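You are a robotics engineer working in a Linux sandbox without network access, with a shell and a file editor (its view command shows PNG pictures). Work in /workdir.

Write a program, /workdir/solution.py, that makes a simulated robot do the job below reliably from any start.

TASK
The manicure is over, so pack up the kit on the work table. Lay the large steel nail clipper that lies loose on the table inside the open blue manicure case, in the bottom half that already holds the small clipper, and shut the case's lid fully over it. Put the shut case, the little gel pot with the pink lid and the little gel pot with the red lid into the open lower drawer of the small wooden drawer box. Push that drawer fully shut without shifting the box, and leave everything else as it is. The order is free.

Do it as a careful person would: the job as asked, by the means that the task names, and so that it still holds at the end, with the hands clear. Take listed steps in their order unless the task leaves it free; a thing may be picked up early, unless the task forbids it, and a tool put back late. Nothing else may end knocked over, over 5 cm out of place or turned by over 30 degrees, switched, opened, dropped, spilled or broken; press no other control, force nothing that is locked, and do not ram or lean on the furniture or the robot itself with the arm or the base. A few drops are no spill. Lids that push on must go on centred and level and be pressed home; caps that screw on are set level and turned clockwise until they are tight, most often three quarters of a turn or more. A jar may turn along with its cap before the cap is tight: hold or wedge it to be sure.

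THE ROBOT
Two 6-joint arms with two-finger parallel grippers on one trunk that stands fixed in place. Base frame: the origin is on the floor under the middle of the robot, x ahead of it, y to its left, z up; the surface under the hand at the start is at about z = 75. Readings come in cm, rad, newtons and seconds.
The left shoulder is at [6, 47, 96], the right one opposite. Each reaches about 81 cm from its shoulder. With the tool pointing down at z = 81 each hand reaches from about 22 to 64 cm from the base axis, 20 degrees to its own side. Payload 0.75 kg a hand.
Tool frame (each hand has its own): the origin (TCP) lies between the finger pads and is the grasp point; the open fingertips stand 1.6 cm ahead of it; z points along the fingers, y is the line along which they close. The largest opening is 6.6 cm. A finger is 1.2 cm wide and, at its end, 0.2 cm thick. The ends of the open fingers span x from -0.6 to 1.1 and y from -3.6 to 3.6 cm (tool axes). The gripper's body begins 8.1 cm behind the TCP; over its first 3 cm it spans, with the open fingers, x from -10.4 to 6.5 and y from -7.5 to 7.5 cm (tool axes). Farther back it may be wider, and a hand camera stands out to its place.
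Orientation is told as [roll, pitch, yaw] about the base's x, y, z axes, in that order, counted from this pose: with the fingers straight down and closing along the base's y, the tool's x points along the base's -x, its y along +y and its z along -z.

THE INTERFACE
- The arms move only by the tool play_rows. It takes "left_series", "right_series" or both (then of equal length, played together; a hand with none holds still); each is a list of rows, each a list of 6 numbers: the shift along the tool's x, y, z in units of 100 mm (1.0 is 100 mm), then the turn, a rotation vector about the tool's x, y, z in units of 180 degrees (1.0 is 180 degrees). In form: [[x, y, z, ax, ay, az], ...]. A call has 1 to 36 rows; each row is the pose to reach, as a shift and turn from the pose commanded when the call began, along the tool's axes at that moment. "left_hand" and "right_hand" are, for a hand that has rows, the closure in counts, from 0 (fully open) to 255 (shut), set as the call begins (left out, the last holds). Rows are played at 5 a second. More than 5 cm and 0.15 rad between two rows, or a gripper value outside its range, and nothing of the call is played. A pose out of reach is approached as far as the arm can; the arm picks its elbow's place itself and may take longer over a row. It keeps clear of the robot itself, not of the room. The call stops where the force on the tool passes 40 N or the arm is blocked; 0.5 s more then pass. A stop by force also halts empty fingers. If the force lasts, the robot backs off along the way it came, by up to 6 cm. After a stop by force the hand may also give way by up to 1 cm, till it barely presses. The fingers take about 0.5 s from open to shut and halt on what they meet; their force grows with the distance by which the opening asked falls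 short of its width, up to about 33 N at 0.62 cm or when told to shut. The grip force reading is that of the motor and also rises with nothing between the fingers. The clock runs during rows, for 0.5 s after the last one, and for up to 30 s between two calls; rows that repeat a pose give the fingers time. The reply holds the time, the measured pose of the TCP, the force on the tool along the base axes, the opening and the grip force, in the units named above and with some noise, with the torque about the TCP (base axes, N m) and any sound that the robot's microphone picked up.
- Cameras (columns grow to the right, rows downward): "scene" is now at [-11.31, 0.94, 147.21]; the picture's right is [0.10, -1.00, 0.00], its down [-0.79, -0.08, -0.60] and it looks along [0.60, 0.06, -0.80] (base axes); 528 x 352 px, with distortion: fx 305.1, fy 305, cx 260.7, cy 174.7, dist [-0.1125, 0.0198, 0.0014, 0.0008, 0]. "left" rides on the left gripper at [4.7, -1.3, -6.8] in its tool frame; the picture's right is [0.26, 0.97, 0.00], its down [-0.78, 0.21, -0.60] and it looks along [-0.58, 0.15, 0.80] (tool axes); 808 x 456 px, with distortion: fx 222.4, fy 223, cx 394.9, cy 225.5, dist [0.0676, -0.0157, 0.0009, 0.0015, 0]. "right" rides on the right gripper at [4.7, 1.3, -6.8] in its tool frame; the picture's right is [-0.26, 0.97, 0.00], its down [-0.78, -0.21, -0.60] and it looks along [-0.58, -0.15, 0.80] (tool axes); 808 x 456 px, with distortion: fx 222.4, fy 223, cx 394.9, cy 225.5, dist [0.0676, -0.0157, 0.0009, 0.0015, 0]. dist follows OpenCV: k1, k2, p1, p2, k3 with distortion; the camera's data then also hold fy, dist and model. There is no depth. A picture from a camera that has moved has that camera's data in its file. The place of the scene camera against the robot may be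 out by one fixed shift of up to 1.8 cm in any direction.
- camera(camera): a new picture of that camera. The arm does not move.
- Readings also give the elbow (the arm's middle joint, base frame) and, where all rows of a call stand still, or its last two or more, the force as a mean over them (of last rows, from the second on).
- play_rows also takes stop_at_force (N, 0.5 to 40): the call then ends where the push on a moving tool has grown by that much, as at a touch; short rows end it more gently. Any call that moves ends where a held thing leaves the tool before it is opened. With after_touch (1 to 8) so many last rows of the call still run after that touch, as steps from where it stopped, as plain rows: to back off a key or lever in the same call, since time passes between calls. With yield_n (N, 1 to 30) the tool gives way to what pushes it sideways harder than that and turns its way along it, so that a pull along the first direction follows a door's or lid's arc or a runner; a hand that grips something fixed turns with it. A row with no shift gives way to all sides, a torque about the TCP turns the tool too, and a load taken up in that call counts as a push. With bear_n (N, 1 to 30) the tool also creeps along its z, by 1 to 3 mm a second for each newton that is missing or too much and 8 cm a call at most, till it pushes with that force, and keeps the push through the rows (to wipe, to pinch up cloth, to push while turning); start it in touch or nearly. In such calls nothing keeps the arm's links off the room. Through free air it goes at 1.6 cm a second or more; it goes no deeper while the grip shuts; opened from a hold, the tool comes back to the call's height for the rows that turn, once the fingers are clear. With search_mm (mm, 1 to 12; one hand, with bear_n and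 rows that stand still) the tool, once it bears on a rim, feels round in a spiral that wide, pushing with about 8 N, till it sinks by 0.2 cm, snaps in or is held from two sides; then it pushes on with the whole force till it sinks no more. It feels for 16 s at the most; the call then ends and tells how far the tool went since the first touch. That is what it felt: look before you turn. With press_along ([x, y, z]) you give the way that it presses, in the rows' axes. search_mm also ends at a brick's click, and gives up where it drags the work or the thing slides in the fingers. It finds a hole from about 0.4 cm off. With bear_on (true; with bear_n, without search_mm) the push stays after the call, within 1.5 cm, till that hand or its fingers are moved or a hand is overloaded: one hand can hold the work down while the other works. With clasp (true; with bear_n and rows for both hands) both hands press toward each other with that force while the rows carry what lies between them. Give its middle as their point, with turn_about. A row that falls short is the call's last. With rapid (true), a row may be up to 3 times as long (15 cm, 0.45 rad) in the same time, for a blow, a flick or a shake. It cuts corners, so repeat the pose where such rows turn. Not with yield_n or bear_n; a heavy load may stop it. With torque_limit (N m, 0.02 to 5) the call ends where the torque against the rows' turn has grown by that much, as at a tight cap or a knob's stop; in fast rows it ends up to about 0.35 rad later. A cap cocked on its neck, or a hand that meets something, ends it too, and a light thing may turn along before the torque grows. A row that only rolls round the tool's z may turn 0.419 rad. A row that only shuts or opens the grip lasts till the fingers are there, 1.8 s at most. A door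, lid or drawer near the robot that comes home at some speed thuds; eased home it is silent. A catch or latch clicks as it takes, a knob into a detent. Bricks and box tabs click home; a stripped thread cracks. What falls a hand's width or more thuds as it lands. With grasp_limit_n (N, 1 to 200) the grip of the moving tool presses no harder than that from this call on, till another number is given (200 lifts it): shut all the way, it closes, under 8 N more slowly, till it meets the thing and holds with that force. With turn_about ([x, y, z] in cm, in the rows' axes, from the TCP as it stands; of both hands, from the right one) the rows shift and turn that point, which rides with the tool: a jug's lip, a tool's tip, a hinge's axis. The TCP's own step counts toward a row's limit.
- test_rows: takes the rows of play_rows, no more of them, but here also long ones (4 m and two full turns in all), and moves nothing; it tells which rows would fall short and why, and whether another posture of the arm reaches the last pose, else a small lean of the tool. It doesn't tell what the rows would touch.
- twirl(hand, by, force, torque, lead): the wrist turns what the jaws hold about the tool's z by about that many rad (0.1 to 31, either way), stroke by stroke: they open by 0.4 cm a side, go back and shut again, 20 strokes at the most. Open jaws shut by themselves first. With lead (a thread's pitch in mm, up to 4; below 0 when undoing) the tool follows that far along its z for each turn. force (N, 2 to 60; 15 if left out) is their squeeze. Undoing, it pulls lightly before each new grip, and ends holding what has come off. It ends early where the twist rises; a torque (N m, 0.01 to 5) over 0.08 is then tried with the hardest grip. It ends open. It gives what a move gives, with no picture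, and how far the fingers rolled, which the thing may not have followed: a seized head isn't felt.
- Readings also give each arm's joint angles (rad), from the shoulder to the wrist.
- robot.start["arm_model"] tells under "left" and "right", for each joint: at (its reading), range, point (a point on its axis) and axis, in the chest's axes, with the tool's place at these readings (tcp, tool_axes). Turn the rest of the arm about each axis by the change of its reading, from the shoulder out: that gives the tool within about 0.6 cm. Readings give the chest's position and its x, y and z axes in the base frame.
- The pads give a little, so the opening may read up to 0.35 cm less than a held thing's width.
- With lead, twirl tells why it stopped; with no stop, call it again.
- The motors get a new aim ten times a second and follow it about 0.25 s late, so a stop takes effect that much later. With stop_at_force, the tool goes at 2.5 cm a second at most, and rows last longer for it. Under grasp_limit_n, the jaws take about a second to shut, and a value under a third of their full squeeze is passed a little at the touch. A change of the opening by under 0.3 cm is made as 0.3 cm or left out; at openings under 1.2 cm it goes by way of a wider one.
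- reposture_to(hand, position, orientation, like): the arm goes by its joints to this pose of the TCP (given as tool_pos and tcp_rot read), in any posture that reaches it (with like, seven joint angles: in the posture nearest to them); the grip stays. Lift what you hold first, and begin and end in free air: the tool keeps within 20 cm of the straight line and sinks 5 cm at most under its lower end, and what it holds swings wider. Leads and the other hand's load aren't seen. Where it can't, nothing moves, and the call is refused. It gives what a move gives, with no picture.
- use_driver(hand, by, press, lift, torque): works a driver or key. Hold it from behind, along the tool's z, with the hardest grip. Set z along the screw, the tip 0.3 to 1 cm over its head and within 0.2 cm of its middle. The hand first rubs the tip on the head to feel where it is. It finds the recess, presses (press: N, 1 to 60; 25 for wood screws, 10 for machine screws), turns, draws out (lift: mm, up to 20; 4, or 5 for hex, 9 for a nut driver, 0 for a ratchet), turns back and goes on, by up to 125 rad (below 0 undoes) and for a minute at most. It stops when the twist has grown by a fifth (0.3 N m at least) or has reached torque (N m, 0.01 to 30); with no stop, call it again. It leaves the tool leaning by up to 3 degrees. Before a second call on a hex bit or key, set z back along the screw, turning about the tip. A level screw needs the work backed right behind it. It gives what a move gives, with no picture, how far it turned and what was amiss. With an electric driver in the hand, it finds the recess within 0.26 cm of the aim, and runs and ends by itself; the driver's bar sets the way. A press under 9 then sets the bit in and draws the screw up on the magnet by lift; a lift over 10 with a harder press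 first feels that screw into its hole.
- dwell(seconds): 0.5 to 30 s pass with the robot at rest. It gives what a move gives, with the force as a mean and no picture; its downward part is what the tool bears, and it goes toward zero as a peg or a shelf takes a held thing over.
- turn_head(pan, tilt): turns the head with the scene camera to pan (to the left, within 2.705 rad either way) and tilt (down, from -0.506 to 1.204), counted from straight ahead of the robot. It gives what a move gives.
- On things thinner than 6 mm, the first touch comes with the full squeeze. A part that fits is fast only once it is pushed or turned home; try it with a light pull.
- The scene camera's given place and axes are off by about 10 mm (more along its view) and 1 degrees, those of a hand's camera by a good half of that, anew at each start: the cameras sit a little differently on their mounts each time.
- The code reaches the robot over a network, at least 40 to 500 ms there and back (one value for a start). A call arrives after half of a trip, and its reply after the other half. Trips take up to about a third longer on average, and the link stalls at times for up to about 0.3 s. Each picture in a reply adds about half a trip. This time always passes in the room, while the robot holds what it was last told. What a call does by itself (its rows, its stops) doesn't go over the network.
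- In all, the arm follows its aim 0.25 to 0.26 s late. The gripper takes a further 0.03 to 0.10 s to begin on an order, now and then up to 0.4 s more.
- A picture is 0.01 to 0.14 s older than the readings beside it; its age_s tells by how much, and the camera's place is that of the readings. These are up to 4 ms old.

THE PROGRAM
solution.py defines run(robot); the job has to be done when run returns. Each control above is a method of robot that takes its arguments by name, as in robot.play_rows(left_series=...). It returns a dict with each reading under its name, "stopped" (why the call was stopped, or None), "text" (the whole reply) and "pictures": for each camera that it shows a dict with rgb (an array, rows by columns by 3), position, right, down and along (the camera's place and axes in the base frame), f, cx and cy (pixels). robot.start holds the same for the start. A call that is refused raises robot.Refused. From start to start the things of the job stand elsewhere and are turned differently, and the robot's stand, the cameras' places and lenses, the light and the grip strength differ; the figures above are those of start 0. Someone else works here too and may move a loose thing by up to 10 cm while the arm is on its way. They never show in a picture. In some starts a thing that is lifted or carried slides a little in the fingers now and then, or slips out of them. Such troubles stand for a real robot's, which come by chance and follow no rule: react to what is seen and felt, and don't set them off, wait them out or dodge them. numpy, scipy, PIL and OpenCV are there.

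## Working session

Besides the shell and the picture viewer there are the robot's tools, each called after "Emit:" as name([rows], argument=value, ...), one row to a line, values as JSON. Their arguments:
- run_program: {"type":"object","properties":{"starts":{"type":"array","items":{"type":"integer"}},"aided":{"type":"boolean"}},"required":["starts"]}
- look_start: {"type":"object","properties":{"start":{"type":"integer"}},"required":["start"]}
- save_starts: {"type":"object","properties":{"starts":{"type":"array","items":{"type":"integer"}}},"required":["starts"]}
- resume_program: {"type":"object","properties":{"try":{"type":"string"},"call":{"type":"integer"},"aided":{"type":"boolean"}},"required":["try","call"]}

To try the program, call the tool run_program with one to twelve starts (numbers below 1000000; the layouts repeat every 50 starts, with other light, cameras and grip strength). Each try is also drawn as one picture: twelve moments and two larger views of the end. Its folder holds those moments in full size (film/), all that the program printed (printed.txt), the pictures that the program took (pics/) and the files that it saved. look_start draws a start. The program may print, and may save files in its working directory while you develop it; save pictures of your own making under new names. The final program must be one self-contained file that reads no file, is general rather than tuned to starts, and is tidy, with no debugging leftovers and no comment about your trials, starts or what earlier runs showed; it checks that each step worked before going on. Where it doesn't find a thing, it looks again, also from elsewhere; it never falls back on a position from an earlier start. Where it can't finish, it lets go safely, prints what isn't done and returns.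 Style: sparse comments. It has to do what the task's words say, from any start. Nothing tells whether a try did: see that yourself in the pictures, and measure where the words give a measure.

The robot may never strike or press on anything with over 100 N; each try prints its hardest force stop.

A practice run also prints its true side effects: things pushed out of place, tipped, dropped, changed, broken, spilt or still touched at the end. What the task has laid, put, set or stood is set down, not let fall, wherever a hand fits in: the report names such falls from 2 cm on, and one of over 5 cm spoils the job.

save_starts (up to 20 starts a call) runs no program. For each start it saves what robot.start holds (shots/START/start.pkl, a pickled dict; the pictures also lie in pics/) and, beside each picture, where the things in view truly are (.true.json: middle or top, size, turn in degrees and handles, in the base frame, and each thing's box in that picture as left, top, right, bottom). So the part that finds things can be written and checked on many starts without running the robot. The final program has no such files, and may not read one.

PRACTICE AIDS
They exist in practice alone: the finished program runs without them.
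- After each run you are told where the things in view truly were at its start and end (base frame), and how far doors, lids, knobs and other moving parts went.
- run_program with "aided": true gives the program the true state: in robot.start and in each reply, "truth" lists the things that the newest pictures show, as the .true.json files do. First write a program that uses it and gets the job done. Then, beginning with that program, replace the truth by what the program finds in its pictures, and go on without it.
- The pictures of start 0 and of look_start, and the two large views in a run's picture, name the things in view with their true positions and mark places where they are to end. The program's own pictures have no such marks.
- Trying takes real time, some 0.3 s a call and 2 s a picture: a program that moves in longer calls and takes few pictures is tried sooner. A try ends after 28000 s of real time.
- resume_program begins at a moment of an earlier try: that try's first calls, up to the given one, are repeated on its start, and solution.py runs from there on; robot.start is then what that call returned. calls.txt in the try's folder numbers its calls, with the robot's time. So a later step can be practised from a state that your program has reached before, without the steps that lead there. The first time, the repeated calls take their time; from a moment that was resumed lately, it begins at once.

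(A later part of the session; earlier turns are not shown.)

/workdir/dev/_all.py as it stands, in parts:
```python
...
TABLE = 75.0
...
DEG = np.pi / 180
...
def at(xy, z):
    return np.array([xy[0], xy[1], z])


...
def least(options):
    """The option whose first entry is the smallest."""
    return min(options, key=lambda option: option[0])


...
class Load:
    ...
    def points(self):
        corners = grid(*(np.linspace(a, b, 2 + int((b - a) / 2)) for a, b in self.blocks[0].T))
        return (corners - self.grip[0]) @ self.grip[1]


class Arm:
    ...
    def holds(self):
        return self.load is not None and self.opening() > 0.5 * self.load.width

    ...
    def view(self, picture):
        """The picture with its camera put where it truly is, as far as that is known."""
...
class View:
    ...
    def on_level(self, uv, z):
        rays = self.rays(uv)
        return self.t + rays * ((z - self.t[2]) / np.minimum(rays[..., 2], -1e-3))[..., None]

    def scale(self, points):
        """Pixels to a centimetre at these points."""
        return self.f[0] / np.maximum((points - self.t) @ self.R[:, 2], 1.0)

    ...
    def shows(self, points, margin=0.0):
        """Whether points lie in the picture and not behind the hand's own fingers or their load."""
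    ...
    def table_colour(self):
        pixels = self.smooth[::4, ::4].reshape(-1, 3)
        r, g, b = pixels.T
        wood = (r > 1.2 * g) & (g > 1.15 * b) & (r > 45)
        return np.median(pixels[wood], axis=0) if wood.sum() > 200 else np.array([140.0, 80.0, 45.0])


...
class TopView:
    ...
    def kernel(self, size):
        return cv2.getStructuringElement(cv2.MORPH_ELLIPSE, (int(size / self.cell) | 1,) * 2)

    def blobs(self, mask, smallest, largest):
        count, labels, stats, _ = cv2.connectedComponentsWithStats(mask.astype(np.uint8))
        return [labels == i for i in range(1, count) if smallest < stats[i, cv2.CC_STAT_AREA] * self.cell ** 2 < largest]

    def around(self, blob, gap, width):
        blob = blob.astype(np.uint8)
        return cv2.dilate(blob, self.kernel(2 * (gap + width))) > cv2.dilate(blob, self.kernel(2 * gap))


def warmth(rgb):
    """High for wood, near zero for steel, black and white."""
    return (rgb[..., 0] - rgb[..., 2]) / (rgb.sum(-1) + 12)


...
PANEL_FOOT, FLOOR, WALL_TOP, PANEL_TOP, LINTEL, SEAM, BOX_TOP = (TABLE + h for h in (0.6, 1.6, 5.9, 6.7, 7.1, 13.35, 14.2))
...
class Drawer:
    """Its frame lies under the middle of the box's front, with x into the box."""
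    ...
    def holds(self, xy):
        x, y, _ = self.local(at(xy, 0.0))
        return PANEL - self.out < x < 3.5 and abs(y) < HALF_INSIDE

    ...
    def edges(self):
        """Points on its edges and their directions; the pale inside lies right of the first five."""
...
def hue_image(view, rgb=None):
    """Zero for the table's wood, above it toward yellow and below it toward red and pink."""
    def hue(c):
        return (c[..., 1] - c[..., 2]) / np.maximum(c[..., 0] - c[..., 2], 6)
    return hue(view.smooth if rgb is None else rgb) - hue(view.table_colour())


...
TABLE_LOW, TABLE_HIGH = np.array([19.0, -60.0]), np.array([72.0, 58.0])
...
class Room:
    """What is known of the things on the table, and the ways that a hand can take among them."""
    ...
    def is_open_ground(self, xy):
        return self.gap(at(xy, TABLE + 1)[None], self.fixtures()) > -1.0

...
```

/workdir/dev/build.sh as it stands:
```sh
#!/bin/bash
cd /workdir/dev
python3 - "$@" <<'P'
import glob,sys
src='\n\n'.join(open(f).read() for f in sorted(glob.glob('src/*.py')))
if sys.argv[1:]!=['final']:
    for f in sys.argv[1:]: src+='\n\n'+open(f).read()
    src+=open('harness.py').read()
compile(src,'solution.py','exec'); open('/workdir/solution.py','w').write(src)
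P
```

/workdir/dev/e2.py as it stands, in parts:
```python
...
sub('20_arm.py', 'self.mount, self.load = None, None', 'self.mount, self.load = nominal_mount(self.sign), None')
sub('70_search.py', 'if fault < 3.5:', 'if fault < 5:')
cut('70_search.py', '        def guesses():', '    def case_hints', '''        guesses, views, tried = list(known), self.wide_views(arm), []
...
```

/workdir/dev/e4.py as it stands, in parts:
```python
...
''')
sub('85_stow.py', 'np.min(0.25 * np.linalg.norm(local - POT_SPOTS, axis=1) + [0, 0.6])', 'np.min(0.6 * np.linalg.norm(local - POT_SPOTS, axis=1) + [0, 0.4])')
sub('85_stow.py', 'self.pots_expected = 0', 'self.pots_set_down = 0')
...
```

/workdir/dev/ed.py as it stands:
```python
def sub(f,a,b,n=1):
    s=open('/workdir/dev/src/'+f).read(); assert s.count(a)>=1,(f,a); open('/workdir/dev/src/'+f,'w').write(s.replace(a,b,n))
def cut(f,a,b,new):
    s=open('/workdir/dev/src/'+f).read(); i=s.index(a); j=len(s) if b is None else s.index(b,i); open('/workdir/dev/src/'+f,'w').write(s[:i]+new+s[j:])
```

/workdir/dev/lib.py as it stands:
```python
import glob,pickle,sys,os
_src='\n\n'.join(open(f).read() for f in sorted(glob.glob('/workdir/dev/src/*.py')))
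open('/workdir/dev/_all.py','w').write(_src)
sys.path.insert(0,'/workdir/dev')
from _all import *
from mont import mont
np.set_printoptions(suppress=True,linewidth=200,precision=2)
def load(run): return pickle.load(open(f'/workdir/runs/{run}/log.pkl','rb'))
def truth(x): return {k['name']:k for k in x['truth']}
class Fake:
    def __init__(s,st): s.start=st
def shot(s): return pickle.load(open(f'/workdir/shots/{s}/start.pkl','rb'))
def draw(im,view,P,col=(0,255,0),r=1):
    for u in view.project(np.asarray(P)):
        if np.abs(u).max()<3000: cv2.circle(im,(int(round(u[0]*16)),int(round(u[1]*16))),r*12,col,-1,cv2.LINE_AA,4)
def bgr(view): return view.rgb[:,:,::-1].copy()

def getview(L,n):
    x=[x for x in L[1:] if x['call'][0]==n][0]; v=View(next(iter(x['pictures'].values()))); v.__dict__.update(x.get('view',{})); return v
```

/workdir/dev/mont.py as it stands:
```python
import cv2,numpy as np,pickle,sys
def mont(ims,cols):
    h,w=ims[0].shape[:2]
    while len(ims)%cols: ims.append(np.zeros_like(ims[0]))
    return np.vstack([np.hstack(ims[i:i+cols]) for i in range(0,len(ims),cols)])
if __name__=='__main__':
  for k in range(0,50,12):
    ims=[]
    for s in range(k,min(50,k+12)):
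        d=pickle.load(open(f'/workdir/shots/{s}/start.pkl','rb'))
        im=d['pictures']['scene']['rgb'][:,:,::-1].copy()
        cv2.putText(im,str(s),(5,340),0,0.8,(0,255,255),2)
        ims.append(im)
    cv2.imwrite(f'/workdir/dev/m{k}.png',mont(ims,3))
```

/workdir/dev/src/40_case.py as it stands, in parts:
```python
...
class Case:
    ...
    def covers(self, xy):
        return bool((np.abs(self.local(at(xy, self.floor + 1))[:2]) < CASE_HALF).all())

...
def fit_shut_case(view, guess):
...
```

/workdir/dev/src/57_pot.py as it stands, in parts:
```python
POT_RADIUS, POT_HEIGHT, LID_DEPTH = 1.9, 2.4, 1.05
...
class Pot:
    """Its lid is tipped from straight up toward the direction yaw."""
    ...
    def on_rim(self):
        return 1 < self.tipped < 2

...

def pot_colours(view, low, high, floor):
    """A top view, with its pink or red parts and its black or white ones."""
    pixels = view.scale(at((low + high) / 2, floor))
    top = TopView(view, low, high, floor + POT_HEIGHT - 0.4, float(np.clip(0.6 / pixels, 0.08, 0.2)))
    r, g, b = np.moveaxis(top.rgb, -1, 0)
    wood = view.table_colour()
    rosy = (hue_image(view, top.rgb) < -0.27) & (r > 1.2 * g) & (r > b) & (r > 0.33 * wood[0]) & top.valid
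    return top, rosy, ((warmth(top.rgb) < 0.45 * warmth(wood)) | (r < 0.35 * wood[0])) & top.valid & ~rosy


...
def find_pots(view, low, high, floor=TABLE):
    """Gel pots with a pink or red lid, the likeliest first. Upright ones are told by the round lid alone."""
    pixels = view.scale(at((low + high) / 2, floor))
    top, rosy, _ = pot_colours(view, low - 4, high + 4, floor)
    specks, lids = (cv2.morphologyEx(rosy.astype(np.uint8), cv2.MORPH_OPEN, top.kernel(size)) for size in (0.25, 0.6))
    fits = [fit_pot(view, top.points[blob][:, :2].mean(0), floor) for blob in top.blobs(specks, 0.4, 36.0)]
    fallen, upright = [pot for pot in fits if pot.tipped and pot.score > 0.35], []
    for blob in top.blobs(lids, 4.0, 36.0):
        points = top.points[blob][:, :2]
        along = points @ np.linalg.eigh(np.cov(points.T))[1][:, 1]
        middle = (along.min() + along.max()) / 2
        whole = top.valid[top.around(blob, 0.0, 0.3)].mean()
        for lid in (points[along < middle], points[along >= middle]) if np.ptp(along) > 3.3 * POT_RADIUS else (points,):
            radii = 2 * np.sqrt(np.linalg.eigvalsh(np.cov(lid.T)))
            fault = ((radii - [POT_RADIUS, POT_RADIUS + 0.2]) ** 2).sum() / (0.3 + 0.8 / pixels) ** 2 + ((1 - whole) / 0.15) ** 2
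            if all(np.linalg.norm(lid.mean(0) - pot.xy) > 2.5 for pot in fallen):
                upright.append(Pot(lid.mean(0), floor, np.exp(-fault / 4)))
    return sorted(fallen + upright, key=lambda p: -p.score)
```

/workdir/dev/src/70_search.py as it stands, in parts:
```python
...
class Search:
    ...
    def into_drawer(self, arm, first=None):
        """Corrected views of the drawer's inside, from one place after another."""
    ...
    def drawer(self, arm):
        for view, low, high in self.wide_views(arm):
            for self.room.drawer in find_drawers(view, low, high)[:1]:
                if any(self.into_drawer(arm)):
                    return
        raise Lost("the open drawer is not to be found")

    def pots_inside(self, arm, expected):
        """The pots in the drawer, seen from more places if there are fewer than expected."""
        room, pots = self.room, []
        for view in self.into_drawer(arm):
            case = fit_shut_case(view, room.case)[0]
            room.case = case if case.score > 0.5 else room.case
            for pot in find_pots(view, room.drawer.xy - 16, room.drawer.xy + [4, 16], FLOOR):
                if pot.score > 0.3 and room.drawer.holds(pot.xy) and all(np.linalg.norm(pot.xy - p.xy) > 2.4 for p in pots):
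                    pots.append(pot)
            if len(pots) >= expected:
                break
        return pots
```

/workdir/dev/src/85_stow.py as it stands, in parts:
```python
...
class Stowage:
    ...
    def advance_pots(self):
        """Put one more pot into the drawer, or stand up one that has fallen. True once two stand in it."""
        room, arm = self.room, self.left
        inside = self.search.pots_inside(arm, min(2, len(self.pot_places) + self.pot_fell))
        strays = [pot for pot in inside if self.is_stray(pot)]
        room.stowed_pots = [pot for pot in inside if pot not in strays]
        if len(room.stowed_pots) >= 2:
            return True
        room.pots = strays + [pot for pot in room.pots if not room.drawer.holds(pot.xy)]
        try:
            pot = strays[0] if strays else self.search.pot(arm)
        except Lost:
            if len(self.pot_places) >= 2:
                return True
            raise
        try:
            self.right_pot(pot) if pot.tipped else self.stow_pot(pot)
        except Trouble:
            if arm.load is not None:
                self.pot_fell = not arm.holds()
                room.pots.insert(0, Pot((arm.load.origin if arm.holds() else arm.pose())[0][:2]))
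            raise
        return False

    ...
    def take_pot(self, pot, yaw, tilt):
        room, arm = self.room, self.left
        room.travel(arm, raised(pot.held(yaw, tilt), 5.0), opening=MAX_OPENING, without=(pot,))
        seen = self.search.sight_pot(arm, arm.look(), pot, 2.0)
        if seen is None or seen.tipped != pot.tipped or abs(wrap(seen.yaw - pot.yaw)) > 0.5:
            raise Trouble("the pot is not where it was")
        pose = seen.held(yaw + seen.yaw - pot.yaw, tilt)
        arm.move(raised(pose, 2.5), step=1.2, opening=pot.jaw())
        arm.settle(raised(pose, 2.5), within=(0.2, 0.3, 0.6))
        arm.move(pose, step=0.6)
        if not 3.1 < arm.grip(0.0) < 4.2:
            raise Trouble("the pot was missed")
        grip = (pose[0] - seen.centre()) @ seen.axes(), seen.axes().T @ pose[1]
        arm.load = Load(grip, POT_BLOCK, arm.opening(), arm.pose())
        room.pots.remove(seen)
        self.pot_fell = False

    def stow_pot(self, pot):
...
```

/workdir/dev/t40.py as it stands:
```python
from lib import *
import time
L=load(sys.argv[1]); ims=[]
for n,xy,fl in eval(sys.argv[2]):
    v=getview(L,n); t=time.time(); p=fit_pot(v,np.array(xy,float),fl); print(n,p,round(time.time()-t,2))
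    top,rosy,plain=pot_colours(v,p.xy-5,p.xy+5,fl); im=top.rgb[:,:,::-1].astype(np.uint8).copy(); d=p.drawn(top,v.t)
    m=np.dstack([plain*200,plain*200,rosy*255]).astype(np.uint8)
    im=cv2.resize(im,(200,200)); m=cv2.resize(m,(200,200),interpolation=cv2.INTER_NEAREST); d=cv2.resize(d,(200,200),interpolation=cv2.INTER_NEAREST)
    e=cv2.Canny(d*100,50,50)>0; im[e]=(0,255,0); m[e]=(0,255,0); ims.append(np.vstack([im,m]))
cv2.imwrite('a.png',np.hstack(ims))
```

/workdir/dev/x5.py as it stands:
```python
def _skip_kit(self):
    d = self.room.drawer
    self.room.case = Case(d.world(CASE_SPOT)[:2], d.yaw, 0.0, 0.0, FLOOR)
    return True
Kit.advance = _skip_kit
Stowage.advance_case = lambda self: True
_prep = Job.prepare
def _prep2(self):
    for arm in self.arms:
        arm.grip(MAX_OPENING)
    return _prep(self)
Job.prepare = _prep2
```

```bash
cd /workdir/dev; sed -n '/^137 /,/^167 /p' ../runs/023_start2/out.txt | grep -v 'case lid' | cut -c1-150 | grep -E 'T manic|>>|!!|touch|refresh|^1(4[0-9]|5[3-9]|6.) play' | head -48; echo; sed -n '/^186 /,/^217 /p' ../runs/023_start1/out.txt | grep -E 'T red|>>|!!|= (pots|sight_pot|plan)' | cut -c1-170; grep -E 'camera|sight_pot' ../runs/023_start2/out.txt | tail -16 | tr '\n' ' ' | cut -c1-700
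```

```text
      T manicure case [45.9, 15.4, 83.9] -180.0 0
      T manicure case [45.9, 15.4, 83.1] -180.0 0
>> DROP-case 1 8
      T manicure case [45.9, 15.4, 77.1] -180.0 0
140 play l 4 210.9 [43.54, 15.34, 81.97] [ -1   2 174] F [ 6 -4  4] op 0.0
!! touch_down Stopped('test drop')
!! lower Stopped('test drop')
!! set_case Stopped('test drop')
>> let_go .
141 play l 4 212.4 [43.48, 15.37, 81.88] [ -1   2 174] F [ 5 -4  4] op 1.2
142 play l 3 213.6 [43.67, 15.22, 83.58] [ -1   2 174] F [ -2   1 -10] op 1.2
143 play l 6 215.4 [43.54, 15.36, 90.19] [ -1   2 174] F [-1  1 -9] op 1.2
144 play l 29 221.8 [46.5, 14.92, 88.97] [ 1 -2 -6] F [-14  11  -2] op 6.59
146 play l 29 228.7 [41.53, 15.57, 89.34] [ -2   2 174] F [ 16 -14  -2] op 6.59
>> take_case . L[-2.08  1.17  0.41] ([ 1.9   0.05 -0.7 ], R[0. 0. 0.])
148 play l 5 230.4 [43.35, 15.58, 83.76] [ -1   2 174] F [ 3 -2  7] op 6.59
153 play l 6 234.2 [43.5, 15.39, 78.43] [ -2   2 174] F [-1  0  6] op 6.59
154 play l 4 235.7 [43.58, 15.36, 78.38] [ -1   2 174] F [ 6 -5 10] op 5.93
      T manicure case [45.9, 15.5, 77.1] 180.0 0
>> set_case . L[-2.58  1.41  0.08] Case([45.86 15.14] yaw 173.6 lid 0 fl 76.6 s 0.00) 7.50
155 play l 6 237.5 [43.49, 15.5, 85.6] [ -1   2 173] F [ -2   1 -10] op 5.93
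      T manicure case [45.9, 15.7, 84.3] 179.0 0
      T manicure case [45.8, 15.7, 84.3] 179.0 0
  = refresh_grip L[-2.58  1.41  0.08] ([ 2.05  0.04 -0.84], R[0.6 1.1 1.3])
>> lower . L[-2.58  1.41  0.08] ([43.82 15.34 76.76], R[  0.6   1.1 174.9]) 7.00
157 play l 3 238.8 [43.39, 15.35, 85.28] [ -1   4 175] F [ 17 -15  -5] op 5.93
      T manicure case [45.8, 15.5, 84.0] -180.0 2
158 play l 8 240.9 [43.35, 15.45, 79.14] [ -1   4 175] F [ 2 -1  5] op 5.93
      T manicure case [45.8, 15.6, 77.9] -179.0 2
159 play l 1 241.8 [43.58, 15.3, 78.84] [  0   4 174] F [ 0 -2  4] op 5.93
      T manicure case [46.0, 15.5, 77.6] -180.0 2
160 play l 2 242.8 [43.4, 15.48, 78.54] [ -1   4 175] F [-8  7  3] op 5.93
      T manicure case [45.8, 15.7, 77.3] -179.0 2
161 play l 1 243.5 [43.41, 15.47, 78.5] [ -1   4 175] F [-7  8 10] op 5.93
  = touch_down L[-2.58  1.41  0.08] 0.23
162 play l 4 244.9 [43.56, 15.21, 78.28] [  0   5 175] F [ 4 -3  5] op 6.6
      T manicure case [45.8, 15.6, 77.1] -179.0 0
163 play l 3 246.1 [43.55, 15.52, 80.13] [ -1   4 175] F [-2  0 -9] op 6.6
164 play l 6 247.8 [43.47, 15.44, 86.66] [ -1   4 175] F [ -1   1 -10] op 6.6
165 play l 29 254.2 [46.55, 15.28, 89.24] [ 1 -2 -6] F [-4  2 -9] op 6.6
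>> advance_pots .
167 play l 5 256.4 [45.45, 19.44, 93.98] [ 1 -2 -6] F [ 18 -14  -1] op 6.6

      T red gel pot [27.5, 35.6, 84.7] -89.0 1
      T red gel pot [39.3, 23.6, 85.0] 160.0 2
>> DROP-pot 23 31
      T red gel pot [46.1, 23.7, 77.9] 29.0 180
!! advance_pots Stopped('test drop')
>> let_go .
>> advance_pots .
  = pots_inside L[2.   1.87 0.25] ()
  = sight_pot L[2.   1.87 0.25] Pot([36.96 36.72] tip 0 yaw 0 s 0.97)
  = sight_pot L[2.   1.87 0.25] Pot([36.35 36.96] tip 0 yaw 0 s 0.96)
>> lower . L[2.68 2.13 0.38] ([46.49 20.4  77.47], R[   0.   20. -150.]) 7.00
      T red gel pot [46.2, 23.2, 78.4] 28.0 163
      T red gel pot [46.4, 23.8, 78.5] -4.0 90
      T red gel pot [46.4, 23.9, 78.5] -6.0 90
      T red gel pot [46.8, 24.4, 78.5] 0.0 90
      T red gel pot [46.8, 24.3, 78.5] -3.0 90
>> advance_pots .
  = pots_inside L[1.64 2.49 0.22] (Pot([46.05 19.92] tip 0 yaw 0 s 0.99), Pot([45.73 24.38] tip 90 yaw 94 s 0.73))
200 camera left 202 camera left 204 camera left 206 camera left   = sight_pot L[-1.46  0.24  0.41] Pot([38.03 37.85] tip 0 yaw 0 s 0.99) 208 camera left   = sight_pot L[-1.46  0.24  0.41] Pot([37.21 37.84] tip 0 yaw 0 s 0.97) 215 camera left 227 camera left 229 camera scene 231 camera left 233 camera left 235 camera left 237 camera left 239 camera left 241 camera scene 
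```

```bash
cd /workdir/dev; grep -E 'camera' ../runs/023_start1/out.txt | tail -9 | tr '\n' ' '; python3 t40.py 023_start2 "[(187,(26,32.7),75),(233,(26,32.7),75),(231,(26,32.7),75),(239,(26,32.7),75),(229,(26,32.7),75),(206,(26,32.7),75)]"; cp a.png b.png; python3 t40.py 023_start1 "[(193,(46,23.7),76.6),(195,(46,23.7),76.6),(197,(46,23.7),76.6),(206,(46,23.7),76.6),(216,(46,24),76.6),(216,(46,20),76.6)]"; python3 -c "
import cv2,numpy as np
cv2.imwrite('a.png',np.vstack([cv2.imread('b.png'),cv2.imread('a.png')]))"
```

```text
191 camera left 193 camera left 195 camera left 197 camera left 199 camera left 205 camera left 216 camera left 228 camera left 239 camera left 187 Pot(xy=array([27.92, 29.26]), floor=75, score=np.float64(0.0021349470218115295), tipped=1.5707963267948966, yaw=np.float64(5.6199601914217405)) 0.31
233 Pot(xy=array([26.16, 33.26]), floor=75, score=np.float64(0.49951335347863074), tipped=3.141592653589793, yaw=0.0) 0.18
231 Pot(xy=array([22.48, 29.18]), floor=75, score=np.float64(0.005022151930943758), tipped=0.0, yaw=0.0) 0.18
239 Pot(xy=array([25.68, 30.54]), floor=75, score=np.float64(0.002345780468477172), tipped=1.5707963267948966, yaw=np.float64(3.5430183815484892)) 0.19
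229 Pot(xy=array([29.28, 35.23]), floor=75, score=np.float64(0.25845610739438457), tipped=3.141592653589793, yaw=0.0) 0.08
206 Pot(xy=array([28.24, 30.14]), floor=75, score=np.float64(0.009741395308627145), tipped=0.0, yaw=0.0) 0.18
193 Pot(xy=array([44.96, 23.94]), floor=76.6, score=np.float64(0.0324993865384793), tipped=1.5707963267948966, yaw=np.float64(0.8552113334772214)) 0.27
195 Pot(xy=array([45.36, 23.78]), floor=76.6, score=np.float64(0.11636728937538256), tipped=3.141592653589793, yaw=0.0) 0.18
197 Pot(xy=array([47.36, 25.86]), floor=76.6, score=np.float64(0.0009339444299710266), tipped=1.5707963267948966, yaw=np.float64(2.8797932657906435)) 0.19Traceback (most recent call last):
  File "/workdir/dev/t40.py", line 5, in <module>
    v=getview(L,n); t=time.time(); p=fit_pot(v,np.array(xy,float),fl); print(n,p,round(time.time()-t,2))
  File "/workdir/dev/lib.py", line 19, in getview
    x=[x for x in L[1:] if x['call'][0]==n][0]; v=View(next(iter(x['pictures'].values()))); v.__dict__.update(x.get('view',{})); return v
                                                       ~~~~^^^^^^^^^^^^^^^^^^^^^^^^^^^^^^
StopIteration
```

View /workdir/dev/a.png

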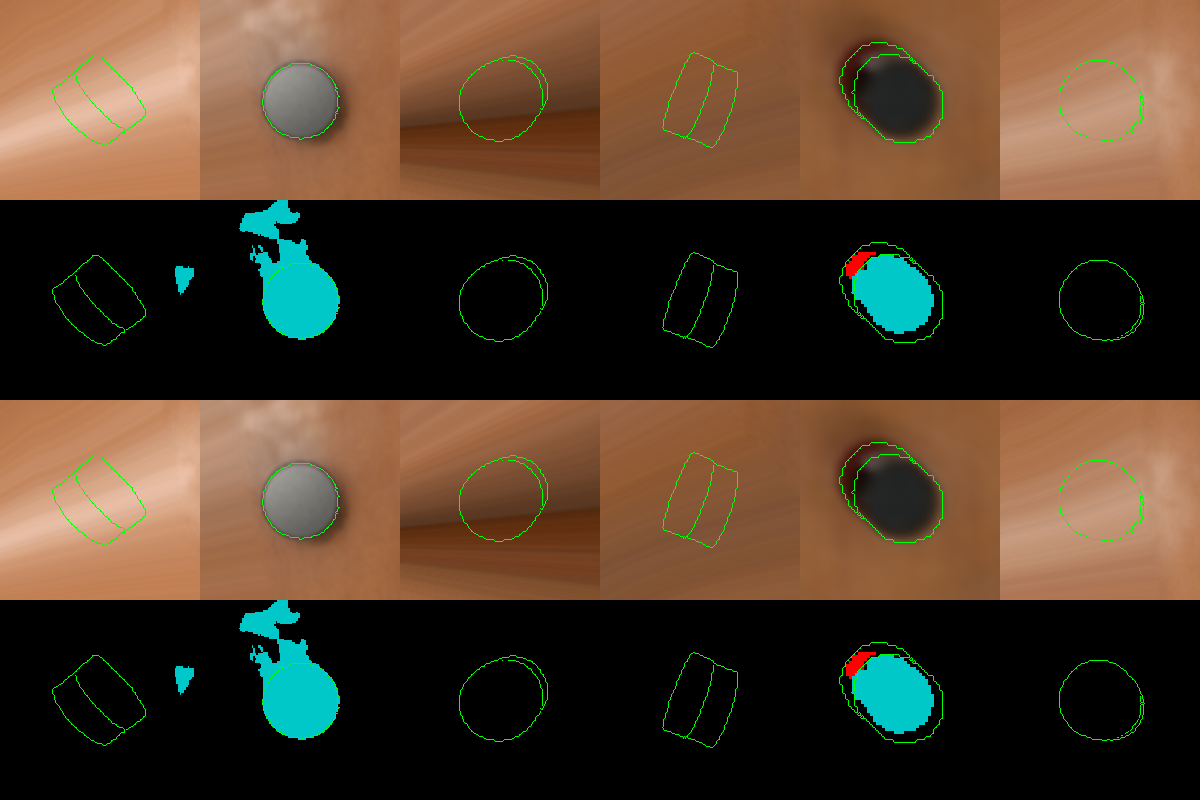

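```bash
cd /workdir/dev; python3 - <<'E'
from ed import *
cut('57_pot.py','def pot_colours','    for blob in top.blobs(lids','''class PotView(TopView):
    """A top view at the height of a pot, with its pink or red parts, its black or white ones and its edges."""

    def __init__(self, view, low, high, floor):
        self.pixels = view.scale(at((low + high) / 2, floor))
        super().__init__(view, low, high, floor + POT_HEIGHT - 0.4, float(np.clip(0.6 / self.pixels, 0.08, 0.2)))
        (r, g, b), wood = np.moveaxis(self.rgb, -1, 0), view.table_colour()
        self.rosy = (hue_image(view, self.rgb) < -0.27) & (r > 1.2 * g) & (r > b) & (r > 0.33 * wood[0]) & self.valid
        self.plain = ((warmth(self.rgb) < 0.45 * warmth(wood)) | (r < 0.35 * wood[0])) & self.valid & ~self.rosy
        steps = cv2.morphologyEx(np.log(self.rgb + 12), cv2.MORPH_GRADIENT, self.kernel(0.45)).max(-1)
        self.edges = np.clip((steps - 0.06) / 0.2, 0, 1) * self.valid

    def outline(self, mask):
        return cv2.morphologyEx(mask.astype(np.uint8), cv2.MORPH_GRADIENT, np.ones((3, 3))) > 0

    def plain_discs(self):
        """Marks the middles of sharp, plain discs, as the foot of a pot shows."""
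        disc = np.pad(self.kernel(1.9 * POT_RADIUS), 2)
        filled, rimmed = (cv2.filter2D(image.astype(np.float32), -1, shape / shape.sum())
                          for image, shape in ((self.plain, disc), (self.edges, self.outline(disc))))
        return (filled > 0.7) & (rimmed > 0.6)


def fit_pot(view, xy, floor):
    """The pot near xy that best explains the picture: upright, upside down or on its rim."""
    top = PotView(view, xy - 7, xy + 7, floor)
    border = int(3 / top.cell)
    images = [np.pad((2 * mask - 1) * top.valid, border).astype(np.float32) for mask in (top.rosy, top.plain, top.edges)]

    def parts(pot):
        drawn = pot.drawn(top, view.t)
        return drawn == 1, drawn == 2, top.outline(drawn > 0)

    def matched(pot, reach):
        cells = int(reach / top.cell)
        inner = tuple(slice(border - cells, size + border + cells) for size in top.valid.shape)
        gain = sum(weight * cv2.matchTemplate(image[inner], part.astype(np.float32), cv2.TM_CCORR)
                   for weight, image, part in zip((3, 1, 1.5), images, parts(pot)))
        return -gain.max(), replace(pot, xy=pot.xy + (np.array(cv2.minMaxLoc(gain)[3]) - cells) * top.cell)

    lies = [(0.0, 0.0), (np.pi, 0.0)] + [(np.pi / 2, yaw) for yaw in np.arange(24) * np.pi / 12]
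    pot = least(matched(matched(Pot(xy, floor, 0.0, *lie), 3.0)[1], 0.6) for lie in lies)[1]
    if pot.on_rim():
        pot = least(matched(replace(pot, yaw=pot.yaw + turn * DEG), 0.6) for turn in (-8, -4, 0, 4, 8))[1]
    (lid, body, outline), spare = parts(pot), 2.0 / top.cell ** 2
    shares = [(image[part].sum() + spare) / (part.sum() + spare) for image, part in ((top.rosy, lid), (top.plain, body))]
    return replace(pot, score=np.prod(shares) * top.edges[outline].mean())


def find_pots(view, low, high, floor=TABLE):
    """Gel pots with a pink or red lid, the likeliest first. Upright ones are told by the round lid alone."""
    top = PotView(view, low - 4, high + 4, floor)
    specks, lids = (cv2.morphologyEx(top.rosy.astype(np.uint8), cv2.MORPH_OPEN, top.kernel(size)) for size in (0.25, 0.6))
    seeds = top.blobs(specks, 0.4, 36.0) + top.blobs(top.plain_discs(), 0.0, 5.0)
    fits = [fit_pot(view, top.points[blob][:, :2].mean(0), floor) for blob in seeds]
    fallen, upright = [pot for pot in fits if pot.tipped and pot.score > 0.35], []
''')
sub('57_pot.py','0.8 / pixels','0.8 / top.pixels')
E
sed -i 's/top,rosy,plain=pot_colours(v,p.xy-5,p.xy+5,fl)/top=PotView(v,p.xy-5,p.xy+5,fl); rosy,plain=top.rosy,top.plain/; s/m=np.dstack(\[plain\*200,plain\*200,rosy\*255\])/m=np.dstack([plain*200,top.edges*120,rosy*255])/' t40.py
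cat > t42.py <<'E'
# all pot detections in logged views against the truth
from lib import *
import time
tot=0
for run in sys.argv[1:]:
  for d in sorted(glob.glob(f'/workdir/runs/{run}*')):
    L=pickle.load(open(d+'/log.pkl','rb')); T={}; T.update(truth(L[0])); D=np.array(T['inside of the drawer box lower drawer'].get('top',T['inside of the drawer box lower drawer'].get('centre')))[:2]
    dr=Drawer(D+[7.2,0]); room=Room(); room.drawer=dr; res=[]
    for x in L[1:]:
        T.update(truth(x) if 'truth' in x else {})
        if x['call'][1]!='camera' or 'right' in x['pictures']: continue
        v=getview(L,x['call'][0])
        if v.load is not None or T['drawer box lower drawer']['now']<13: continue
        P={k:T[k+' gel pot'] for k in ('pink','red') if k+' gel pot' in T}
        c=v.on_level(v.c,TABLE)[:2] if v.tool is None else (v.tcp+v.tool[:,2]*(TABLE-v.tcp[2])/v.tool[2,2])[:2]
        lo,hi=(TABLE_LOW,TABLE_HIGH) if v.tool is None else (np.maximum(c-16,TABLE_LOW),c+16)
        found=[p for p in find_pots(v,lo,hi) if not dr.holds(p.xy) and room.is_open_ground(p.xy)]
        if v.tool is not None and dr.holds(c): found+=[p for p in find_pots(v,dr.xy-16,dr.xy+[4,16],FLOOR) if dr.holds(p.xy)]
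        for p in found:
            if p.score<.2: continue
            tot+=1
            k=min(P,key=lambda k:np.linalg.norm(p.xy-P[k]['centre'][:2])); e=np.linalg.norm(p.xy-P[k]['centre'][:2])
            if p.tipped or P[k]['tilt']>20: res.append(f"{x['call'][0]}{'s' if v.tool is None else ''}:{p.tipped/DEG:.0f}/{P[k]['tilt']:.0f} s{p.score:.2f} e{e:.1f}"+(f' at{np.round(p.xy)}' if e>3 else ''))
    print(d[-12:],'; '.join(res))
print(tot)
E
python3 t42.py 023 021_start28 021_start33 021_start40; python3 t40.py 023_start1 "[(191,(46,23.7),76.6),(193,(46,23.7),76.6),(195,(46,23.7),76.6),(205,(46,23.7),76.6),(216,(46,24),76.6),(216,(46,20),76.6)]" | cut -c1-120
```

```text
s/023_start0 161:180/0 s0.43 e21.2 at[48.  4.]
s/023_start1 178:180/0 s0.66 e26.1 at[44. 12.]; 191:180/180 s0.49 e0.7; 195:180/180 s0.48 e0.7; 216:90/90 s0.76 e0.8
s/023_start2 145:180/0 s0.60 e28.8 at[49. 16.]; 191:180/180 s0.66 e1.7; 191:180/180 s0.65 e1.6; 191:180/180 s0.65 e1.6; 200:180/0 s0.66 e21.3 at[42. 17.]; 202:180/0 s0.36 e24.9 at[49. 16.]; 208:180/180 s0.57 e1.4; 208:180/180 s0.54 e1.5; 229s:180/180 s0.39 e3.9 at[29. 35.]; 229s:180/180 s0.39 e4.0 at[29. 35.]; 231:180/0 s0.36 e9.5 at[49. 16.]; 231:180/0 s0.35 e9.5 at[49. 16.]; 233:180/180 s0.90 e0.5; 241s:180/180 s0.38 e4.0 at[29. 35.]; 241s:180/180 s0.37 e3.9 at[29. 35.]
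/023_start48 131:180/0 s0.56 e34.1 at[32.  1.]; 155:180/0 s0.85 e26.6 at[47. 13.]; 155:180/0 s0.51 e25.4 at[42. 12.]; 155:180/0 s0.50 e25.4 at[42. 12.]; 155:180/0 s0.50 e25.4 at[42. 12.]; 155:180/0 s0.50 e25.4 at[42. 12.]
/021_start28 103:180/0 s0.70 e7.7 at[37. 16.]; 103:180/0 s0.53 e11.6 at[43. 14.]; 114:90/90 s0.41 e0.3; 116s:0/90 s0.75 e0.5; 118:90/90 s0.74 e0.2; 120:180/0 s0.57 e7.9 at[38. 16.]; 122:90/90 s0.86 e0.1; 130s:0/90 s0.74 e0.4; 132:90/90 s0.88 e0.5
/021_start33 6s:90/0 s0.36 e71.0 at[ 58. -37.]; 6s:90/0 s0.36 e71.0 at[ 58. -37.]; 7s:90/0 s0.37 e71.1 at[ 58. -37.]; 7s:90/0 s0.37 e71.0 at[ 58. -37.]
/021_start40 3s:180/0 s0.48 e9.8 at[22. 34.]; 3s:180/0 s0.48 e9.9 at[22. 34.]; 112:90/0 s0.41 e29.6 at[23. 12.]
185
191 Pot(xy=array([45.44, 23.86]), floor=76.6, score=np.float64(0.47612667870564535), tipped=3.141592653589793, yaw=0.0) 
193 Pot(xy=array([44.88, 23.86]), floor=76.6, score=np.float64(0.13876271386659736), tipped=1.5707963267948966, yaw=np.f
195 Pot(xy=array([45.36, 23.78]), floor=76.6, score=np.float64(0.48013973742801824), tipped=3.141592653589793, yaw=0.0) 
205 Pot(xy=array([45.36, 23.94]), floor=76.6, score=np.float64(0.7988630683420855), tipped=3.141592653589793, yaw=0.0) 0
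216 Pot(xy=array([46.4 , 20.48]), floor=76.6, score=np.float64(0.4688892440212785), tipped=0.0, yaw=0.0) 0.24
216 Pot(xy=array([46.4 , 20.16]), floor=76.6, score=np.float64(0.6870878883535048), tipped=0.0, yaw=0.0) 0.23
```

View /workdir/dev/a.png

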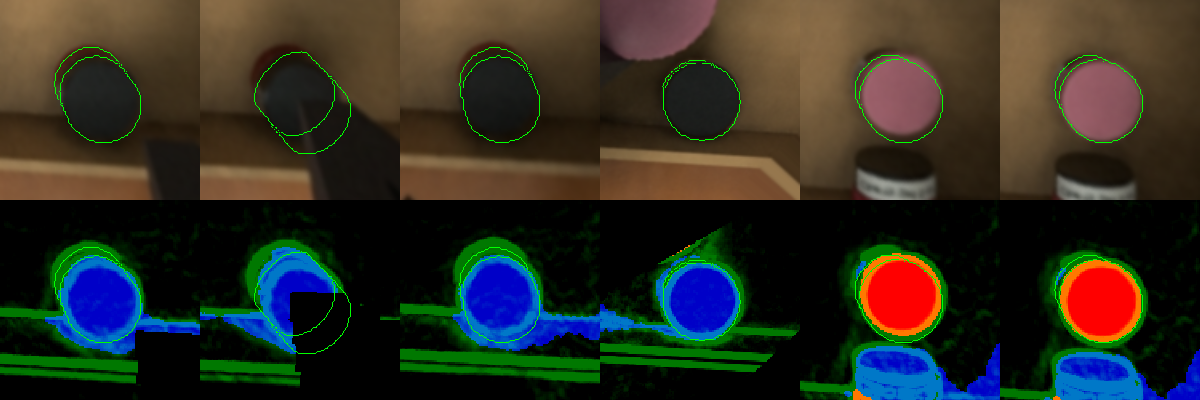

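```bash
cd /workdir/dev; grep -n -A3 'def covers' src/40_case.py; python3 - <<'E'
from ed import *
sub('57_pot.py','''    return replace(pot, score=np.prod(shares) * top.edges[outline].mean())
''','''    free = 1 - top.plain[top.around(lid | body, 0.3, 0.5)].mean()
    return replace(pot, score=np.prod(shares) * top.edges[outline].mean() * min(1.0, free / 0.7) ** 2)
''')
sub('57_pot.py','return sorted(fallen + upright, key=lambda p: -p.score)','return sorted(fallen + upright, key=lambda p: -p.score * (0.5 if p.tipped else 1.0))')
cut('70_search.py','    def pots_inside',None,'''    def pots_inside(self, arm, expected):
        """The pots in the drawer. With fewer upright than expected, it looks from more places and for fallen ones."""
        room, pots = self.room, []
        for view in self.into_drawer(arm):
            case = fit_shut_case(view, room.case)[0]
            room.case = case if case.score > 0.5 else room.case
            for pot in find_pots(view, room.drawer.xy - 16, room.drawer.xy + [4, 16], FLOOR):
                known = any(np.linalg.norm(pot.xy - p.xy) < 2.4 for p in pots) or (pot.tipped and room.case.covers(pot.xy))
                if pot.score > 0.3 and room.drawer.holds(pot.xy) and not known:
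                    pots.append(pot)
            upright = [pot for pot in pots if not pot.tipped]
            if len(upright) >= expected:
                return upright
        return pots
''')
sub('85_stow.py','min(2, len(self.pot_places) + self.pot_fell)','2 if self.pot_fell else min(2, len(self.pot_places))')
sub('85_stow.py','self.pot_fell = not arm.holds()','self.pot_fell |= not arm.holds()')
sub('85_stow.py','''        self.pot_fell = False
''','')
E
grep -n pot_fell src/*.py; python3 t42.py 023 021_start28 021_start33 021_start40 019 | cut -c1-420
```

```text
52:    def covers(self, xy):
53-        return bool((np.abs(self.local(at(xy, self.floor + 1))[:2]) < CASE_HALF).all())
54-
55-    def place(self, grip):
src/85_stow.py:12:        self.pot_places, self.pot_fell = [], False
src/85_stow.py:178:        inside = self.search.pots_inside(arm, 2 if self.pot_fell else min(2, len(self.pot_places)))
src/85_stow.py:194:                self.pot_fell |= not arm.holds()
s/023_start0 
s/023_start1 191:180/180 s0.49 e0.7; 195:180/180 s0.48 e0.7; 216:90/90 s0.76 e0.8
s/023_start2 191:180/180 s0.66 e1.7; 191:180/180 s0.65 e1.6; 191:180/180 s0.65 e1.6; 208:180/180 s0.57 e1.4; 208:180/180 s0.54 e1.5; 229s:180/180 s0.39 e3.9 at[29. 35.]; 229s:180/180 s0.39 e4.0 at[29. 35.]; 233:180/180 s0.90 e0.5; 241s:180/180 s0.38 e4.0 at[29. 35.]; 241s:180/180 s0.37 e3.9 at[29. 35.]
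/023_start48 
/021_start28 114:90/90 s0.41 e0.3; 116s:0/90 s0.75 e0.5; 118:90/90 s0.74 e0.2; 122:90/90 s0.86 e0.1; 130s:0/90 s0.74 e0.4; 132:90/90 s0.88 e0.5
/021_start33 6s:90/0 s0.36 e71.0 at[ 58. -37.]; 6s:90/0 s0.36 e71.0 at[ 58. -37.]; 7s:90/0 s0.37 e71.1 at[ 58. -37.]; 7s:90/0 s0.37 e71.0 at[ 58. -37.]
/021_start40 
/019_start10 3s:90/0 s0.53 e0.9
/019_start11 
/019_start12 
/019_start14 
/019_start16 
/019_start17 6s:90/0 s0.42 e72.0 at[ 50. -33.]; 6s:90/0 s0.42 e71.9 at[ 50. -33.]; 7s:90/0 s0.42 e71.9 at[ 49. -33.]; 7s:90/0 s0.41 e72.0 at[ 50. -33.]; 14s:90/0 s0.42 e72.0 at[ 50. -33.]; 14s:90/0 s0.42 e71.9 at[ 49. -33.]
/019_start18 
s/019_start8 
310
```

```bash
cd /workdir/dev; python3 - <<'E'
from ed import *
sub('57_pot.py','''            if all(np.linalg.norm(lid.mean(0) - pot.xy) > 2.5 for pot in fallen):
                upright.append(Pot(lid.mean(0), floor, np.exp(-fault / 4)))
    return sorted(fallen + upright, key=lambda p: -p.score * (0.5 if p.tipped else 1.0))
''','''            pots.append(Pot(lid.mean(0), floor, np.exp(-fault / 4)))
    pots = [pot for i, pot in enumerate(pots) if all(np.linalg.norm(pot.xy - other.xy) > 2.5 for other in pots[:i])]
    return sorted(pots, key=lambda p: -p.score * (0.5 if p.tipped else 1.0))
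''')
sub('57_pot.py','''    fallen, upright = [pot for pot in fits if pot.tipped and pot.score > 0.35], []
''','''    pots = sorted((pot for pot in fits if pot.tipped and pot.score > 0.35), key=lambda p: -p.score)
''')
E
cat > x7.py <<'E'
_KINDS = ()
E
./build.sh x5.py; grep -n '^1[89][0-9] \|^20[0-9] ' ../runs/023_start2/out.txt | sed -n '8,20p' | cut -c1-100
```

```text
378:187 camera left
380:188 play l 7 296.6 [38.91, 42.27, 87.35] [ 1 -1 -8] F [16 -4 -2] op 6.56
381:189 camera left
383:190 play l 28 303.2 [36.74, 41.97, 82.18] [  -1   -8 -150] F [ 3 -1  7] op 6.56
384:191 camera left
386:192 play l 3 304.6 [36.7, 41.76, 79.59] [  -1   -9 -150] F [ 4 -1  6] op 5.96
387:193 play l 5 306.2 [36.77, 41.75, 77.07] [  -1   -9 -150] F [5 0 6] op 5.96
388:194 play l 4 307.8 [36.77, 41.75, 77.02] [  -1   -9 -150] F [5 0 9] op 3.67
390:195 play l 8 309.9 [36.75, 41.72, 85.68] [  -1   -9 -150] F [ -1   0 -11] op 3.67
392:196 play l 3 311.1 [37.12, 37.49, 85.83] [  -1   -9 -157] F [-14   5   0] op 3.67
395:197 play l 3 312.8 [37.61, 33.1, 85.81] [  -1   -9 -164] F [-13   6   0] op 4.48
397:198 play l 4 314.3 [37.63, 33.06, 85.8] [  -1   -9 -165] F [-11   5   1] op 0.0
401:199 play l 32 321.4 [43.9, 19.97, 93.64] [ 1 -1 -6] F [-16  12  -4] op 6.58
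```

Emit:
resume_program(try="023_start2", call=199, aided=true)

```text
start 2: the program ran to its end; ended at 541 s after 130 calls; force stops 0; side effects: none; picture: runs/024_start2/film.png
truly, at the start (base frame, cm): large nail clipper middle [25.1, -23.0, 75.1], turned 47.0 degrees; manicure case middle [46.5, -15.4, 75.7], turned -175.0 degrees; blue manicure case lid middle [46.8, -19.5, 79.1], turned to 92.3 degrees (shut 0.0, open 180.0); inside of the drawer box lower drawer top [44.8, 20.0, 76.6], turned -90.0 degrees; pink gel pot middle [37.0, 42.0, 76.0], turned -90.0 degrees; red gel pot middle [27.0, 40.0, 76.0], turned -90.0 degrees; drawer box lower drawer middle [44.5, 20.0, 77.8], slid to 14.0 (shut 0.0, open 14.5); drawer box upper drawer middle [58.5, 20.0, 84.4], slid to 0.0 (shut 0.0, open 14.5); blue set ear pick elastic middle [47.0, -19.4, 79.9], slid to -0.0 (shut 0.0, open 0.6); blue set tweezers elastic middle [47.0, -19.3, 78.8], slid to -0.0 (shut 0.0, open 0.6); blue case clasp button middle [46.2, -12.2, 76.2], slid to -0.0 (shut 0.0, open 0.2); blue set file elastic middle [46.9, -19.1, 77.5], slid to -0.0 (shut 0.0, open 0.6); blue set large clipper elastic middle [47.8, -13.9, 75.6], slid to -0.0 (shut 0.0, open 0.6); blue set small nail clipper lever middle [47.6, -16.6, 75.8], turned to -0.0 degrees (shut 0.0, open 174.0); blue set spare elastic middle [47.9, -15.3, 75.5], slid to -0.0 (shut 0.0, open 0.6); small drawer box middle [61.0, 20.0, 82.1], turned -90.0 degrees
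truly, at the end (base frame, cm): drawer box lower drawer middle [58.5, 20.0, 77.8], slid to 0.0 (shut 0.0, open 14.5); gel brush middle [47.3, -40.1, 75.4], turned -86.0 degrees; night light switch middle [33.6, -65.0, 81.4], turned to -10.0 degrees (shut -10.0, open 10.0); practice nail on a white stand middle [40.0, -58.0, 76.6], turned -90.0 degrees; gold ring middle [46.0, 45.7, 75.2], turned -90.0 degrees; silver ring middle [47.1, 43.1, 75.2], turned -90.0 degrees; night light middle [33.2, -65.0, 77.3], turned -90.0 degrees; dial middle [56.0, -40.0, 79.8], turned to 0.0 degrees (shut 0.0, open 355.0); practice nail on a black stand middle [40.0, -63.0, 76.6], turned -90.0 degrees; lid middle [54.5, 42.5, 79.8], turned -70.0 degrees; kitchen timer middle [56.0, -40.0, 76.7], turned -90.0 degrees; trinket dish middle [51.0, -56.5, 76.2], turned -90.0 degrees; body butter jar middle [54.5, 42.5, 77.5], turned -70.0 degrees; lid middle [51.0, -70.0, 96.0], turned -90.0 degrees; brush pot middle [59.5, -48.5, 79.9], turned -90.0 degrees; practice nail on a green stand middle [40.0, -68.0, 76.6], turned -90.0 degrees
truly, parts that move: blue manicure case lid turns from 0 (shut) to 180 (open) degrees: 92.3 at the start, -0 to 94.9 on the way, 1 at the end; drawer box lower drawer slides from 0 (shut) to 145 (open) mm: 140 at the start, -0 to 140 on the way, 0 at the end; drawer box upper drawer slides from 0 (shut) to 145 (open) mm: 0 at the start, 0 to 0 on the way, 0 at the end; blue set ear pick elastic slides from 0 (shut) to 6 (open) mm: -0 at the start, -0 to -0 on the way, -0 at the end; blue set tweezers elastic slides from 0 (shut) to 6 (open) mm: -0 at the start, -0 to -0 on the way, -0 at the end; blue case clasp button slides from 0 (shut) to 2 (open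) mm: -0 at the start, -0 to -0 on the way, -0 at the end; blue set file elastic slides from 0 (shut) to 6 (open) mm: -0 at the start, -0 to -0 on the way, -0 at the end; blue set large clipper elastic slides from 0 (shut) to 6 (open) mm: -0 at the start, -0 to 2.1 on the way, 2 at the end
```

```bash
cd /workdir/dev; sed -n '/advance_pots/,$p' ../runs/024_start2/out.txt | grep -E 'T red|>> (right|lower)|!!|= (pots|sight_pot|plan)' | cut -c1-150 | awk '/T red/{t=$0; next}{if(t)print t; t=""; print}' | head -40; cat ../runs/024_start2/calls.txt | head -3; sed -n '/^186 /,/^190 /p' ../runs/023_start1/out.txt | cut -c1-100
```

```text
  = pots_inside L[-1.99  1.31  0.41] ()
  = sight_pot L[-1.99  1.31  0.41] Pot([36.9  38.01] tip 0 yaw 0 s 0.97)
  = sight_pot L[-1.99  1.31  0.41] Pot([37.43 37.56] tip 0 yaw 0 s 0.97)
>> lower . L[-2.19  0.59  0.19] ([45.81 23.54 77.42], R[   0.   10. -150.]) 7.00
  = pots_inside L[-1.62 -0.23  0.41] (Pot([46.26 23.1 ] tip 0 yaw 0 s 0.99))
  = sight_pot L[-1.62 -0.23  0.41] Pot([25.85 33.02] tip 180 yaw 0 s 0.84)
>> right_pot . Pot([25.85 33.02] tip 180 yaw 0 s 0.84)
  = plan_righting (0.52, -0.66, [37. 47.], R[  0. -50. -90.])
  = sight_pot L[-1.62 -0.23  0.41] Pot([25.82 32.67] tip 180 yaw 0 s 0.84)
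      T red gel pot [37.5, 47.3, 79.8] 15.0 92
>> lower . L[-1.62 -0.23  0.41] ([37.   46.87 76.23], R[  0. -50. -90.]) 2.50
      T red gel pot [37.6, 47.4, 76.9] 1.0 90
  = pots_inside L[-1.5  -0.05  0.44] (Pot([46.25 23.19] tip 0 yaw 0 s 0.99))
  = sight_pot L[-1.5  -0.05  0.44] Pot([37.77 47.37] tip 90 yaw 266 s 0.81)
>> right_pot . Pot([37.77 47.37] tip 90 yaw 266 s 0.81)
  = plan_righting (7.78, 0.61, [37. 47.], R[-0. 38. 90.])
  = sight_pot L[-1.5  -0.05  0.44] Pot([37.58 47.35] tip 90 yaw 270 s 0.89)
      T red gel pot [37.5, 47.4, 79.8] -77.0 14
>> lower . L[-1.5  -0.05  0.44] ([37.   46.07 76.51], R[-0. 38. 90.]) 2.50
      T red gel pot [37.6, 47.5, 76.0] -77.0 0
  = pots_inside L[-1.95  1.14  0.4 ] (Pot([45.85 23.27] tip 0 yaw 0 s 0.98))
  = sight_pot L[-1.95  1.14  0.4 ] Pot([37.61 47.53] tip 0 yaw 0 s 0.98)
  = sight_pot L[-1.95  1.14  0.4 ] Pot([37.59 47.49] tip 0 yaw 0 s 0.97)
      T red gel pot [38.8, 24.7, 85.1] -137.0 1
>> lower . L[-1.64  1.66  0.37] ([41.41 23.54 77.42], R[  0. -10. 180.]) 7.00
      T red gel pot [42.2, 23.6, 77.6] -137.0 0
  = pots_inside L[-1.73  0.49  0.4 ] (Pot([46.4  23.13] tip 0 yaw 0 s 0.99), Pot([42.65 23.65] tip 0 yaw 0 s 0.97))
1 1.4 s turn_head
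2 3.0 s reposture_to
3 3.0 s camera
186 play l 8 302.7 [27.82, 35.24, 85.47] [-3 20 -1] F [ -2   0 -10] op 3.69
      T red gel pot [27.5, 35.6, 84.7] -89.0 1
187 play l 23 308.0 [38.6, 23.07, 85.56] [   0   17 -112] F [-10  11   2] op 3.69
      T red gel pot [39.3, 23.6, 85.0] 160.0 2
>> DROP-pot 23 31
188 play l 3 309.4 [40.36, 21.39, 85.68] [   1   18 -131] F [-9 10  3] op 4.5
      T red gel pot [46.1, 23.7, 77.9] 29.0 180
189 play l 4 311.1 [40.43, 21.2, 85.67] [   1   18 -131] F [-7  8  2] op 0.0
!! advance_pots Stopped('test drop')
>> let_go .
>> advance_pots .
190 play l 25 316.9 [43.69, 14.94, 93.32] [-2  1  4] F [-3  3 -8] op 6.57
```

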